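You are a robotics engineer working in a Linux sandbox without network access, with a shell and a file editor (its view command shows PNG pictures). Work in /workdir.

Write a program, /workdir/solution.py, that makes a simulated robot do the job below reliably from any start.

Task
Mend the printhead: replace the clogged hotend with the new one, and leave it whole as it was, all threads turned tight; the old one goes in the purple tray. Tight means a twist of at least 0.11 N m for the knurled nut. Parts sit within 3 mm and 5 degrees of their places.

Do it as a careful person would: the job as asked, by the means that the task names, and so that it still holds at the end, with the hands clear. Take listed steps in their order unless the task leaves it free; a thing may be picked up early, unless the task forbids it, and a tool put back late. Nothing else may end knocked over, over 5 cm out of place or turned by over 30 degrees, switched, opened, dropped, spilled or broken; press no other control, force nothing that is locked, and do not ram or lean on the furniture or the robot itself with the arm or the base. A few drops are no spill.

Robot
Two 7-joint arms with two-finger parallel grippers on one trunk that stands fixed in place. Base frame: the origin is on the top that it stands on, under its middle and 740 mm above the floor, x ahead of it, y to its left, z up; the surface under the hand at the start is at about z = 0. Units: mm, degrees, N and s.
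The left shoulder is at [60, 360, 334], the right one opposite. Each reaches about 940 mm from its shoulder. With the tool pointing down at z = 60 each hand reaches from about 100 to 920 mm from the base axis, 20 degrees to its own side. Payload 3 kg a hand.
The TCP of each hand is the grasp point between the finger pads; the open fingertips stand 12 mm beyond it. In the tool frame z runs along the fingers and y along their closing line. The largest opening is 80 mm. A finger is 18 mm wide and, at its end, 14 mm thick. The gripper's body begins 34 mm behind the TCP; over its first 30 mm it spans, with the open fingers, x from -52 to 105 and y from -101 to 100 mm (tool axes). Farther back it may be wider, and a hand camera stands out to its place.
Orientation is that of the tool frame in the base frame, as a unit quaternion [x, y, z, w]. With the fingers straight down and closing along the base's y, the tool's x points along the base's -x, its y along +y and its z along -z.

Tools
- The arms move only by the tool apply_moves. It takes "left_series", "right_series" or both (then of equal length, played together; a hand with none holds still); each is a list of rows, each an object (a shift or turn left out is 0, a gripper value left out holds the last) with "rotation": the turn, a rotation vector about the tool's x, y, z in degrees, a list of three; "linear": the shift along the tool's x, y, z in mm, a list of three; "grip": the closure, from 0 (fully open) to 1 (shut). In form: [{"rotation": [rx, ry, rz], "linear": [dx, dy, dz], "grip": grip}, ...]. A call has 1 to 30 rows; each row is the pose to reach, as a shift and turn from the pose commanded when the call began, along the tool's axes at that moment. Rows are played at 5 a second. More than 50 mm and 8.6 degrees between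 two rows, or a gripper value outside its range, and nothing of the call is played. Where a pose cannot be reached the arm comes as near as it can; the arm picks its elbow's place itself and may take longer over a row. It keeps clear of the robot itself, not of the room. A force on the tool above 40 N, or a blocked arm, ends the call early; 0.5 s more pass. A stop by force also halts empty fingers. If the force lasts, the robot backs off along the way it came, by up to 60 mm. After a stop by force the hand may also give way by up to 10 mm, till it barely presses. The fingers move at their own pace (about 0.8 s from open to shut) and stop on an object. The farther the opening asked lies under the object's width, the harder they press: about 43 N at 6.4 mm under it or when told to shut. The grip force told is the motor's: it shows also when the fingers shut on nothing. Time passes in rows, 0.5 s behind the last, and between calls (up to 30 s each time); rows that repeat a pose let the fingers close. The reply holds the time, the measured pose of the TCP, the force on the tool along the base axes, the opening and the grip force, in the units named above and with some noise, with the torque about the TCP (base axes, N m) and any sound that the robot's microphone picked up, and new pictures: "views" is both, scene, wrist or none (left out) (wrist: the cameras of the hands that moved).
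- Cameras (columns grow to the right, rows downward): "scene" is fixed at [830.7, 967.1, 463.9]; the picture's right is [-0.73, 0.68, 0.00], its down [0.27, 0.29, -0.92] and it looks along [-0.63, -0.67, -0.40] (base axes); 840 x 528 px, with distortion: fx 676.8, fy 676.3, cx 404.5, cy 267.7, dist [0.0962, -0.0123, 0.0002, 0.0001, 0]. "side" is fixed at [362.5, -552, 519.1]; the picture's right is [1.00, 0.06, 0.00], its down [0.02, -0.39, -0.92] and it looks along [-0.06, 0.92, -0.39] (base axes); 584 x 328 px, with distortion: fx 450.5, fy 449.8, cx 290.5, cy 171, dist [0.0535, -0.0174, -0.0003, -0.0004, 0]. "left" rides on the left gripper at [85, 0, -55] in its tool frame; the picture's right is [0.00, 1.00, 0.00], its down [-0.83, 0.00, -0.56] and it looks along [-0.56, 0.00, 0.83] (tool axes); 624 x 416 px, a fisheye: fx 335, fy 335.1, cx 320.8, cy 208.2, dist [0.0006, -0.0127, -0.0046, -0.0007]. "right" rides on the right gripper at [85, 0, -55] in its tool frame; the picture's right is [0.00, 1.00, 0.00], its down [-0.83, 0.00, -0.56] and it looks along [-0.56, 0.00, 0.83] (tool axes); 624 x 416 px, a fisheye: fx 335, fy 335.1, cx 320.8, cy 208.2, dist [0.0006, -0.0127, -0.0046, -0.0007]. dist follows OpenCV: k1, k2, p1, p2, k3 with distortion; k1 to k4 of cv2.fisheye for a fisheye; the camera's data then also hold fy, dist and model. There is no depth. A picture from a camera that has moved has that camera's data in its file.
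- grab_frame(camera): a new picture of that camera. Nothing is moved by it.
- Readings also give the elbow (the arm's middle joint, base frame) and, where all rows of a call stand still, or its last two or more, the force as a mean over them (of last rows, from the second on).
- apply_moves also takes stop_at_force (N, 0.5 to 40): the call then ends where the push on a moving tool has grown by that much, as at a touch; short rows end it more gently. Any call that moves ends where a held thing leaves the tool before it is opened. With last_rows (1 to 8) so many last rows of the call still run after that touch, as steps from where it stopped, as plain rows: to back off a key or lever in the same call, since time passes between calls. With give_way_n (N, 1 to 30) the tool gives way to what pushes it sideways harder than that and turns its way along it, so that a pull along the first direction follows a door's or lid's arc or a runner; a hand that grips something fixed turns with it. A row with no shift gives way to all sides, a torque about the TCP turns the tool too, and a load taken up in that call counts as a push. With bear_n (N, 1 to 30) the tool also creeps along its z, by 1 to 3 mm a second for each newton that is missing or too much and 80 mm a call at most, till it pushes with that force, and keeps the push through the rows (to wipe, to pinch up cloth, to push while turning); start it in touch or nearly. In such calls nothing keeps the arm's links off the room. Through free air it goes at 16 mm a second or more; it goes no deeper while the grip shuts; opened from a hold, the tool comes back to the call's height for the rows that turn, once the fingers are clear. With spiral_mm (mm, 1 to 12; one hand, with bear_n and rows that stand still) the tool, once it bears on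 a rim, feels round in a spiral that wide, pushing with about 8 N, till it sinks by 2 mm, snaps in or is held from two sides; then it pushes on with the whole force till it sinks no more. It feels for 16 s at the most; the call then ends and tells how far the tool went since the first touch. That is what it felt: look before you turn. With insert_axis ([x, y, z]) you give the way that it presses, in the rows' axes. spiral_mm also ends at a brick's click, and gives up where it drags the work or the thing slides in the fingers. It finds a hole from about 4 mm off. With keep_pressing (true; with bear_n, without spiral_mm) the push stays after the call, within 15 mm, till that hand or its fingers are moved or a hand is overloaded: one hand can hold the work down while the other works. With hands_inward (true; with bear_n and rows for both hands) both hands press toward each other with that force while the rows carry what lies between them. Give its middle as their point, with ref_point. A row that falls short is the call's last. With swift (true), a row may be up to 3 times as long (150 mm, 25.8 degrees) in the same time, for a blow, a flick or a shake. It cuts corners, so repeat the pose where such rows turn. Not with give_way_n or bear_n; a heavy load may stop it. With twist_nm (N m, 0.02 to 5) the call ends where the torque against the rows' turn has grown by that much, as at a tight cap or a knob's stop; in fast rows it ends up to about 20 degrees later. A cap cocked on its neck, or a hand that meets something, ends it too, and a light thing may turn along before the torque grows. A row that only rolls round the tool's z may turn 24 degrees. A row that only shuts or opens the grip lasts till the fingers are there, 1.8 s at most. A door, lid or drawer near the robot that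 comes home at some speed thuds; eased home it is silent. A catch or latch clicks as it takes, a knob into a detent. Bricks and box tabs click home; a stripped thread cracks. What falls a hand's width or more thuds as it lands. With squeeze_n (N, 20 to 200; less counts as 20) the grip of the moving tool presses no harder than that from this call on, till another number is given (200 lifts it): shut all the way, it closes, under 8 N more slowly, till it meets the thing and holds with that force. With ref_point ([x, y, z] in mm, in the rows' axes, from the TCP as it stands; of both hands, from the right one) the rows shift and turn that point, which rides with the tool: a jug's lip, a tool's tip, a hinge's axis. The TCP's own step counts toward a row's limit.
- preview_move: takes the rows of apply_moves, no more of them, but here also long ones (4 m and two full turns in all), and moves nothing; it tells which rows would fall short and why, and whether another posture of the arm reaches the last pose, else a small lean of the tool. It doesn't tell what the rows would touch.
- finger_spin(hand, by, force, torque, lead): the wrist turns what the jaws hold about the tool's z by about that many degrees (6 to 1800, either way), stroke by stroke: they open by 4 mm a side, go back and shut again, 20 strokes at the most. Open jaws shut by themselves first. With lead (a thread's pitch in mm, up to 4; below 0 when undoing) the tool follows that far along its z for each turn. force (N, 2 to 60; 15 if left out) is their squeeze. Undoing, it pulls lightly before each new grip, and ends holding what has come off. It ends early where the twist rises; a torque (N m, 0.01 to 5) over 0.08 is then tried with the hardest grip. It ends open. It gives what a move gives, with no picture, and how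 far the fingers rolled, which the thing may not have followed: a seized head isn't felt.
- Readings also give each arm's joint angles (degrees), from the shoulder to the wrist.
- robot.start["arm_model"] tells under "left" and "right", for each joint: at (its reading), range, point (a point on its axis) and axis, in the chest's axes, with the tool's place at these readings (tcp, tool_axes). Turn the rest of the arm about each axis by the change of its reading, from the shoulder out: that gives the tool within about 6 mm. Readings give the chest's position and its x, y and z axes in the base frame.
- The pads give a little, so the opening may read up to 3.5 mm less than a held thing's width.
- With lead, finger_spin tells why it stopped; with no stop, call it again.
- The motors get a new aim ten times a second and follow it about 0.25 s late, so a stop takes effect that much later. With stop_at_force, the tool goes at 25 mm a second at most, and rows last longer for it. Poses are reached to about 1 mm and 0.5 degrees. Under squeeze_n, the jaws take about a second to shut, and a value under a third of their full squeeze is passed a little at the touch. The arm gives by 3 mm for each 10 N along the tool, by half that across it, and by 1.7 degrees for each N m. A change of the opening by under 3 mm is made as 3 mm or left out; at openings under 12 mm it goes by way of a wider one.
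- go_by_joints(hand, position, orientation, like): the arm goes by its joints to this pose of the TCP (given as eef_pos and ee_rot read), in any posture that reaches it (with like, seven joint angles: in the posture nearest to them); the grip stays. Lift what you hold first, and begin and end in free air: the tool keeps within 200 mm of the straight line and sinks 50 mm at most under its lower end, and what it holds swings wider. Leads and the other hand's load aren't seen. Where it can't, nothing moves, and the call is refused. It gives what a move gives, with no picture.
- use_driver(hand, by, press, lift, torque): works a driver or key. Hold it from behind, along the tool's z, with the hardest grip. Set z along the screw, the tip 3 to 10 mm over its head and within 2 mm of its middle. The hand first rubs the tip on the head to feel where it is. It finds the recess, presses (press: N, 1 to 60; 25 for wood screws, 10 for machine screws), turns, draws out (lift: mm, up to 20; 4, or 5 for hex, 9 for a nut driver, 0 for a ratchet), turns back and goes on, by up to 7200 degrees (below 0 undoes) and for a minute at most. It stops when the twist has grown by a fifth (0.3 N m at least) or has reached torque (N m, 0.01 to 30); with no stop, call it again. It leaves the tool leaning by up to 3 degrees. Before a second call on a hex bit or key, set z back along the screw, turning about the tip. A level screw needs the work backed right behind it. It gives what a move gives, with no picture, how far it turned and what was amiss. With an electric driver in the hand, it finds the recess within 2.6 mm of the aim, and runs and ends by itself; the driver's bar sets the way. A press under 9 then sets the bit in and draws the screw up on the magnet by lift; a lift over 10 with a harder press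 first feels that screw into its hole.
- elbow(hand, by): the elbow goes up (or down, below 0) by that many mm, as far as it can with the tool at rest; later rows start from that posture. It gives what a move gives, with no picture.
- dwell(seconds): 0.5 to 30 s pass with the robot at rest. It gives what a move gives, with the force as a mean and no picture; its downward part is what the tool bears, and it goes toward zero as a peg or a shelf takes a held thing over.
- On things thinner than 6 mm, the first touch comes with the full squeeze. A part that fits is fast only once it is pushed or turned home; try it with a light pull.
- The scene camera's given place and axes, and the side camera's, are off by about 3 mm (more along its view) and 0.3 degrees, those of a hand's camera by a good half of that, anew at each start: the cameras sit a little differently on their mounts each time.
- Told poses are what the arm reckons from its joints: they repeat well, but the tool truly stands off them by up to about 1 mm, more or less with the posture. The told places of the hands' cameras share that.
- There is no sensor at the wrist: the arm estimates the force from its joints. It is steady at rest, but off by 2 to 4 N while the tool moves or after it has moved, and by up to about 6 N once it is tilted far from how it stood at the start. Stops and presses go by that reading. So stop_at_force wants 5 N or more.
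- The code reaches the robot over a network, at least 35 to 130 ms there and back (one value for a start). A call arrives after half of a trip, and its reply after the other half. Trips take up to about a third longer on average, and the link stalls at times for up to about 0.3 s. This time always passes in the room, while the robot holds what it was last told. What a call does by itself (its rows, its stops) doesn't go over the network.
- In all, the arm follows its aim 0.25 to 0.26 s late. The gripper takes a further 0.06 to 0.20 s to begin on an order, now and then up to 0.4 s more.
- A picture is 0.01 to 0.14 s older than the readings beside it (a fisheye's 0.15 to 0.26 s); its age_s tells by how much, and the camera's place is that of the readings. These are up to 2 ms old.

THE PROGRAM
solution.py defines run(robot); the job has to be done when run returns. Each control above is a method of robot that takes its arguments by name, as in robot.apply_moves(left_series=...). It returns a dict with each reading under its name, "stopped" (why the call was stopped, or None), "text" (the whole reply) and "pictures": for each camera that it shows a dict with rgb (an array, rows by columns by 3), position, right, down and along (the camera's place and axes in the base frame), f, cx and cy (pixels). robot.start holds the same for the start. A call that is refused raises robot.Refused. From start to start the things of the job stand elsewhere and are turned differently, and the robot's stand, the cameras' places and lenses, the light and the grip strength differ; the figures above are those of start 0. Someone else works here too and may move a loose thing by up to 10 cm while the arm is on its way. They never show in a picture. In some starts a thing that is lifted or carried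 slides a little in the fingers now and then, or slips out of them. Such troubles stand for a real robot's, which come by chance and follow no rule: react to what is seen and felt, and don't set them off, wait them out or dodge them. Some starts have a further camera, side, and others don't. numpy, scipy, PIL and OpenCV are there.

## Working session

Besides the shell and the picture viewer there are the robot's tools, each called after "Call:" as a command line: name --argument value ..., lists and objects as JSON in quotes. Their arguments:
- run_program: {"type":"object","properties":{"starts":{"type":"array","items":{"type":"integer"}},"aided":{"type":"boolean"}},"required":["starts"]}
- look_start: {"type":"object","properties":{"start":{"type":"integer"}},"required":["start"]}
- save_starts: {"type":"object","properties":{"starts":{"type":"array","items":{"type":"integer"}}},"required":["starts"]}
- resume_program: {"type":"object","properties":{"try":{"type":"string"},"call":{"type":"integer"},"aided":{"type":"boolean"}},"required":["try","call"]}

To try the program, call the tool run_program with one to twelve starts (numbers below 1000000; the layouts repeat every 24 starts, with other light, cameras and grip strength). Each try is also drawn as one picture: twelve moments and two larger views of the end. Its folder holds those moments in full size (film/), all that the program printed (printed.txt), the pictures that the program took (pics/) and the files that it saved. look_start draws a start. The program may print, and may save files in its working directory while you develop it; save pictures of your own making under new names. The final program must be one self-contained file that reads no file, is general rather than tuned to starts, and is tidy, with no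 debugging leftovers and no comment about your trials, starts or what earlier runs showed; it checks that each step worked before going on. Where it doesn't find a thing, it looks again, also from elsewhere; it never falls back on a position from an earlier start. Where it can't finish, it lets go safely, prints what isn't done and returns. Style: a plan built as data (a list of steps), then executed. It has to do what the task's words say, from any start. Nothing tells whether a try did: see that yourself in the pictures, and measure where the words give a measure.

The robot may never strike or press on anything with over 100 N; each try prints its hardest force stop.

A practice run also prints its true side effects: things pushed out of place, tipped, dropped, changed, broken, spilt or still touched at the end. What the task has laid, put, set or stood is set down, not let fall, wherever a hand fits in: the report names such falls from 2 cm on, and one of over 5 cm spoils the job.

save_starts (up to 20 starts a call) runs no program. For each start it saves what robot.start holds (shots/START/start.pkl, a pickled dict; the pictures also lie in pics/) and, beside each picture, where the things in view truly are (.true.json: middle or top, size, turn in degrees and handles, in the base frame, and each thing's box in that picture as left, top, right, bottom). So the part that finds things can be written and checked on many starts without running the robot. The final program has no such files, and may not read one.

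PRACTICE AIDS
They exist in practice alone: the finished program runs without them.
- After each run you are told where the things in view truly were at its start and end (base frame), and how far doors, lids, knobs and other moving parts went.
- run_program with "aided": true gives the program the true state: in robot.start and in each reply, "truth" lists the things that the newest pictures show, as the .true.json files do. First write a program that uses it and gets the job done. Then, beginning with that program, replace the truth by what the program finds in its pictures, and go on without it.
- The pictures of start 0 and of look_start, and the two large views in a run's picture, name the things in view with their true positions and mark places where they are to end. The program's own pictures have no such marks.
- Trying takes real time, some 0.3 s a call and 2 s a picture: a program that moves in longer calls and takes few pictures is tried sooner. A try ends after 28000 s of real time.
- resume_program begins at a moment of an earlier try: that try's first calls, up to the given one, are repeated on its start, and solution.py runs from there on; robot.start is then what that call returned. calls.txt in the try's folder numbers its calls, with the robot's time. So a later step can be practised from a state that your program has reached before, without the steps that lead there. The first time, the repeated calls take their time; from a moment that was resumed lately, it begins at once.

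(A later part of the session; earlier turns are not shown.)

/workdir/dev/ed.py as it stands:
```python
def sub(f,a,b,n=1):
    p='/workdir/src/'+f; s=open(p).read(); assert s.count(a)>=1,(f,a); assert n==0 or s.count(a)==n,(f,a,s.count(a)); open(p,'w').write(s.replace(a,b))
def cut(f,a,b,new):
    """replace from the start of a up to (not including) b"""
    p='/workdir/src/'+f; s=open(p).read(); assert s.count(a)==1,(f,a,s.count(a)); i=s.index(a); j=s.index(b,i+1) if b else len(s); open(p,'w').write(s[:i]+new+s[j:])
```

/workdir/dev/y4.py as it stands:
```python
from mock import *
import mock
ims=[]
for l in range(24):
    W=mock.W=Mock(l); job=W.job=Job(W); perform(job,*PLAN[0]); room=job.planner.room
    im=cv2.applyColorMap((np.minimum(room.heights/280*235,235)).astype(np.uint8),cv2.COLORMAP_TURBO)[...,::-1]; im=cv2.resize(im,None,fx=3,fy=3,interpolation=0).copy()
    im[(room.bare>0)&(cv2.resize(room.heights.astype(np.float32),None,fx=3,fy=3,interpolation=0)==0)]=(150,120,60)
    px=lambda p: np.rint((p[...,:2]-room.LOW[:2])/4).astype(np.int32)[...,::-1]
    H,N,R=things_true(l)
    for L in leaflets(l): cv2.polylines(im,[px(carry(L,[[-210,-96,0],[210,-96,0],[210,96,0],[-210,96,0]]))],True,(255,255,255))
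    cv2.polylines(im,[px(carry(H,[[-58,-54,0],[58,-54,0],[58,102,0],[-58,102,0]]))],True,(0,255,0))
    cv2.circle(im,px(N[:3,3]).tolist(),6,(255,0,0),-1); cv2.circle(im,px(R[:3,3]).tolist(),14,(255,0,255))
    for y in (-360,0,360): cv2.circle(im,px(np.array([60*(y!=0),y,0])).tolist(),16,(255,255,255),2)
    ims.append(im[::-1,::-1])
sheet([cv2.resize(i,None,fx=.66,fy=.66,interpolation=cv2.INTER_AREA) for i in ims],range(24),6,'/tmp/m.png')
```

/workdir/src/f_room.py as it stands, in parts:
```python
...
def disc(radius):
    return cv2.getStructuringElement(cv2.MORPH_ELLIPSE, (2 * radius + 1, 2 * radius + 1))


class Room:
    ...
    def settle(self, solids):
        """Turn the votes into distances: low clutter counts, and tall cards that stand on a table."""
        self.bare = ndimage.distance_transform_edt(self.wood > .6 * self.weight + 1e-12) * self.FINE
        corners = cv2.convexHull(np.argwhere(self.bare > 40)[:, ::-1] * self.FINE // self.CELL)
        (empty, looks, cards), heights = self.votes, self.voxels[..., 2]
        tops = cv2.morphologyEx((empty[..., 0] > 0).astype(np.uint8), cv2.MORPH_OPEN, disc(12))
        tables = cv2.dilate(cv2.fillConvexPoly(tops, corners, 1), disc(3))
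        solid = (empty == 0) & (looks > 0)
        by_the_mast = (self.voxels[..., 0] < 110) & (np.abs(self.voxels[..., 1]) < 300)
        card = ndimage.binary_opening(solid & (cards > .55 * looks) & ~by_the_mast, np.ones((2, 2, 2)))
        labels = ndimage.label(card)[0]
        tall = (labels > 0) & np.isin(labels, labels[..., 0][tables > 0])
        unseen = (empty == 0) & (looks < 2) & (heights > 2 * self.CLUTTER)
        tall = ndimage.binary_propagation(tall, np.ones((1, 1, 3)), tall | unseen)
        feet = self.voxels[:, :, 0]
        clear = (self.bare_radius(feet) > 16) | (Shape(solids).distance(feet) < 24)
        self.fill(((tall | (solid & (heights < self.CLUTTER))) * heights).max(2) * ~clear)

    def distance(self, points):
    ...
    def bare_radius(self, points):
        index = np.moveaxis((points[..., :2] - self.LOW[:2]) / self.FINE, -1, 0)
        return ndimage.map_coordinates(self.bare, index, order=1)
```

View /tmp/m.png

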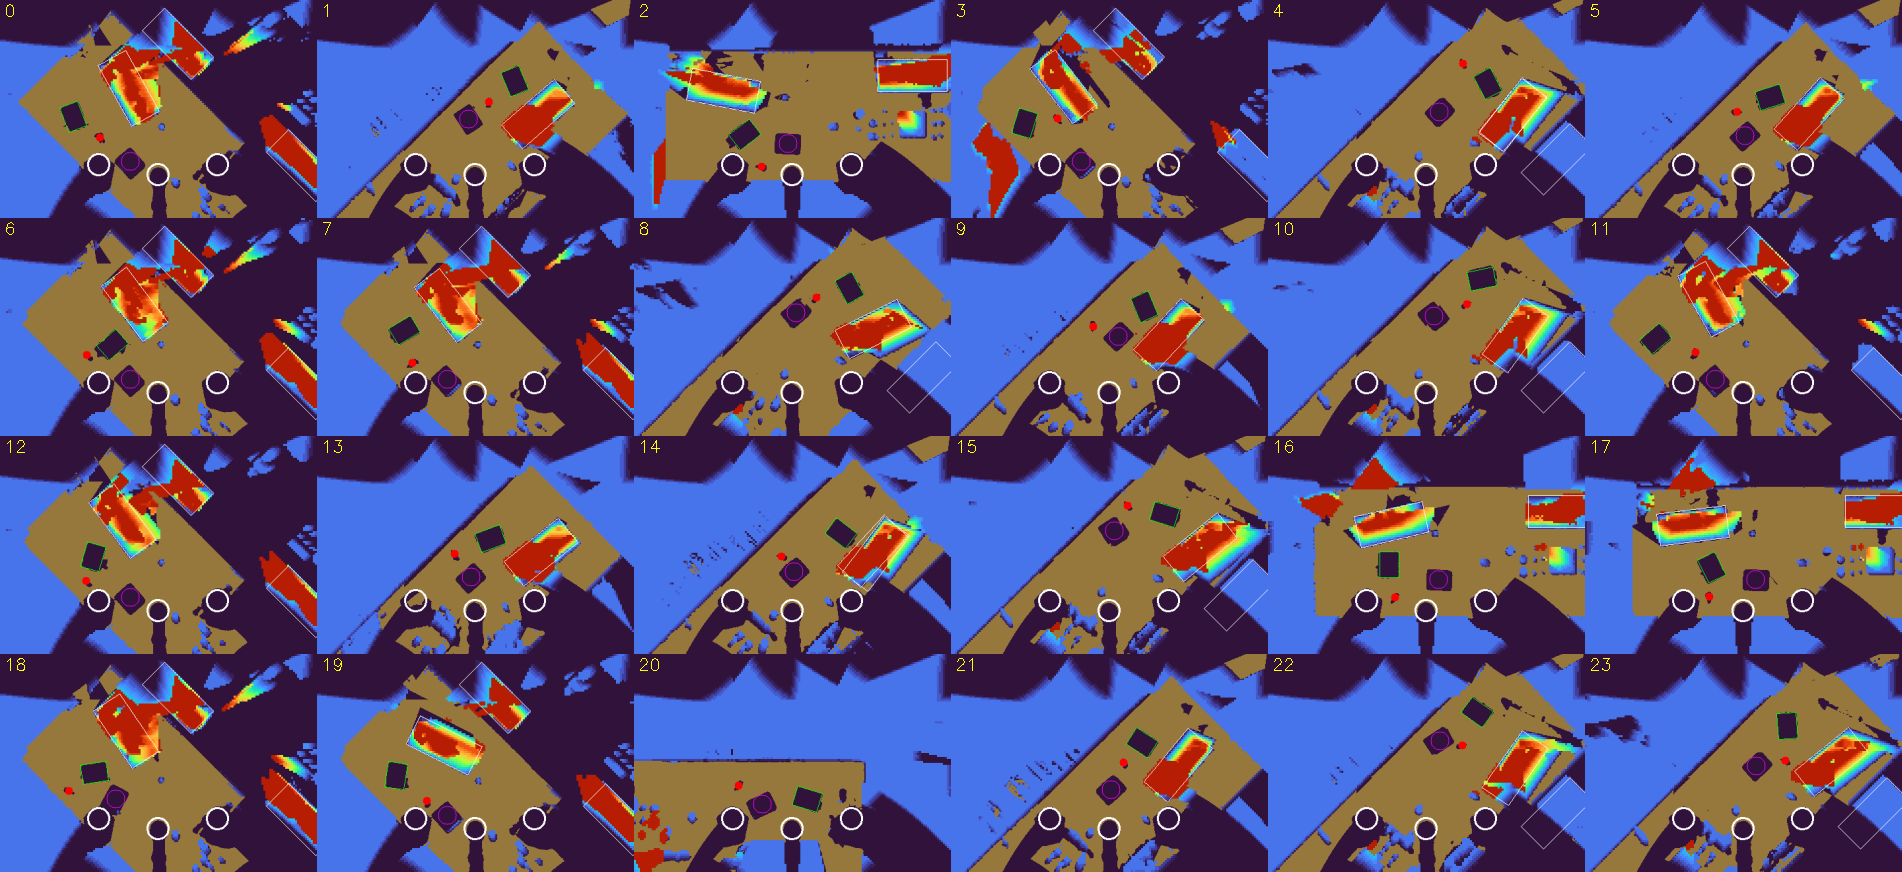

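```bash
cd /workdir/dev; python3 - <<'EOF'
from ed import *
sub('f_room.py','''        tops = cv2.morphologyEx((empty[..., 0] > 0).astype(np.uint8), cv2.MORPH_OPEN, disc(12))
        tables = cv2.dilate(cv2.fillConvexPoly(tops, corners, 1), disc(3))
''','''        feet = self.voxels[:, :, 0]
        other_tops = ndimage.binary_opening((empty[..., 0] > 0) & (self.bare_radius(feet) == 0), disc(10))
        tables = cv2.fillConvexPoly(cv2.dilate(other_tops.astype(np.uint8), disc(3)), corners, 1)
''')
sub('f_room.py','''        feet = self.voxels[:, :, 0]
        clear =''','''        clear =''')
EOF
python3 y4.py
```

```text
(no output)
```

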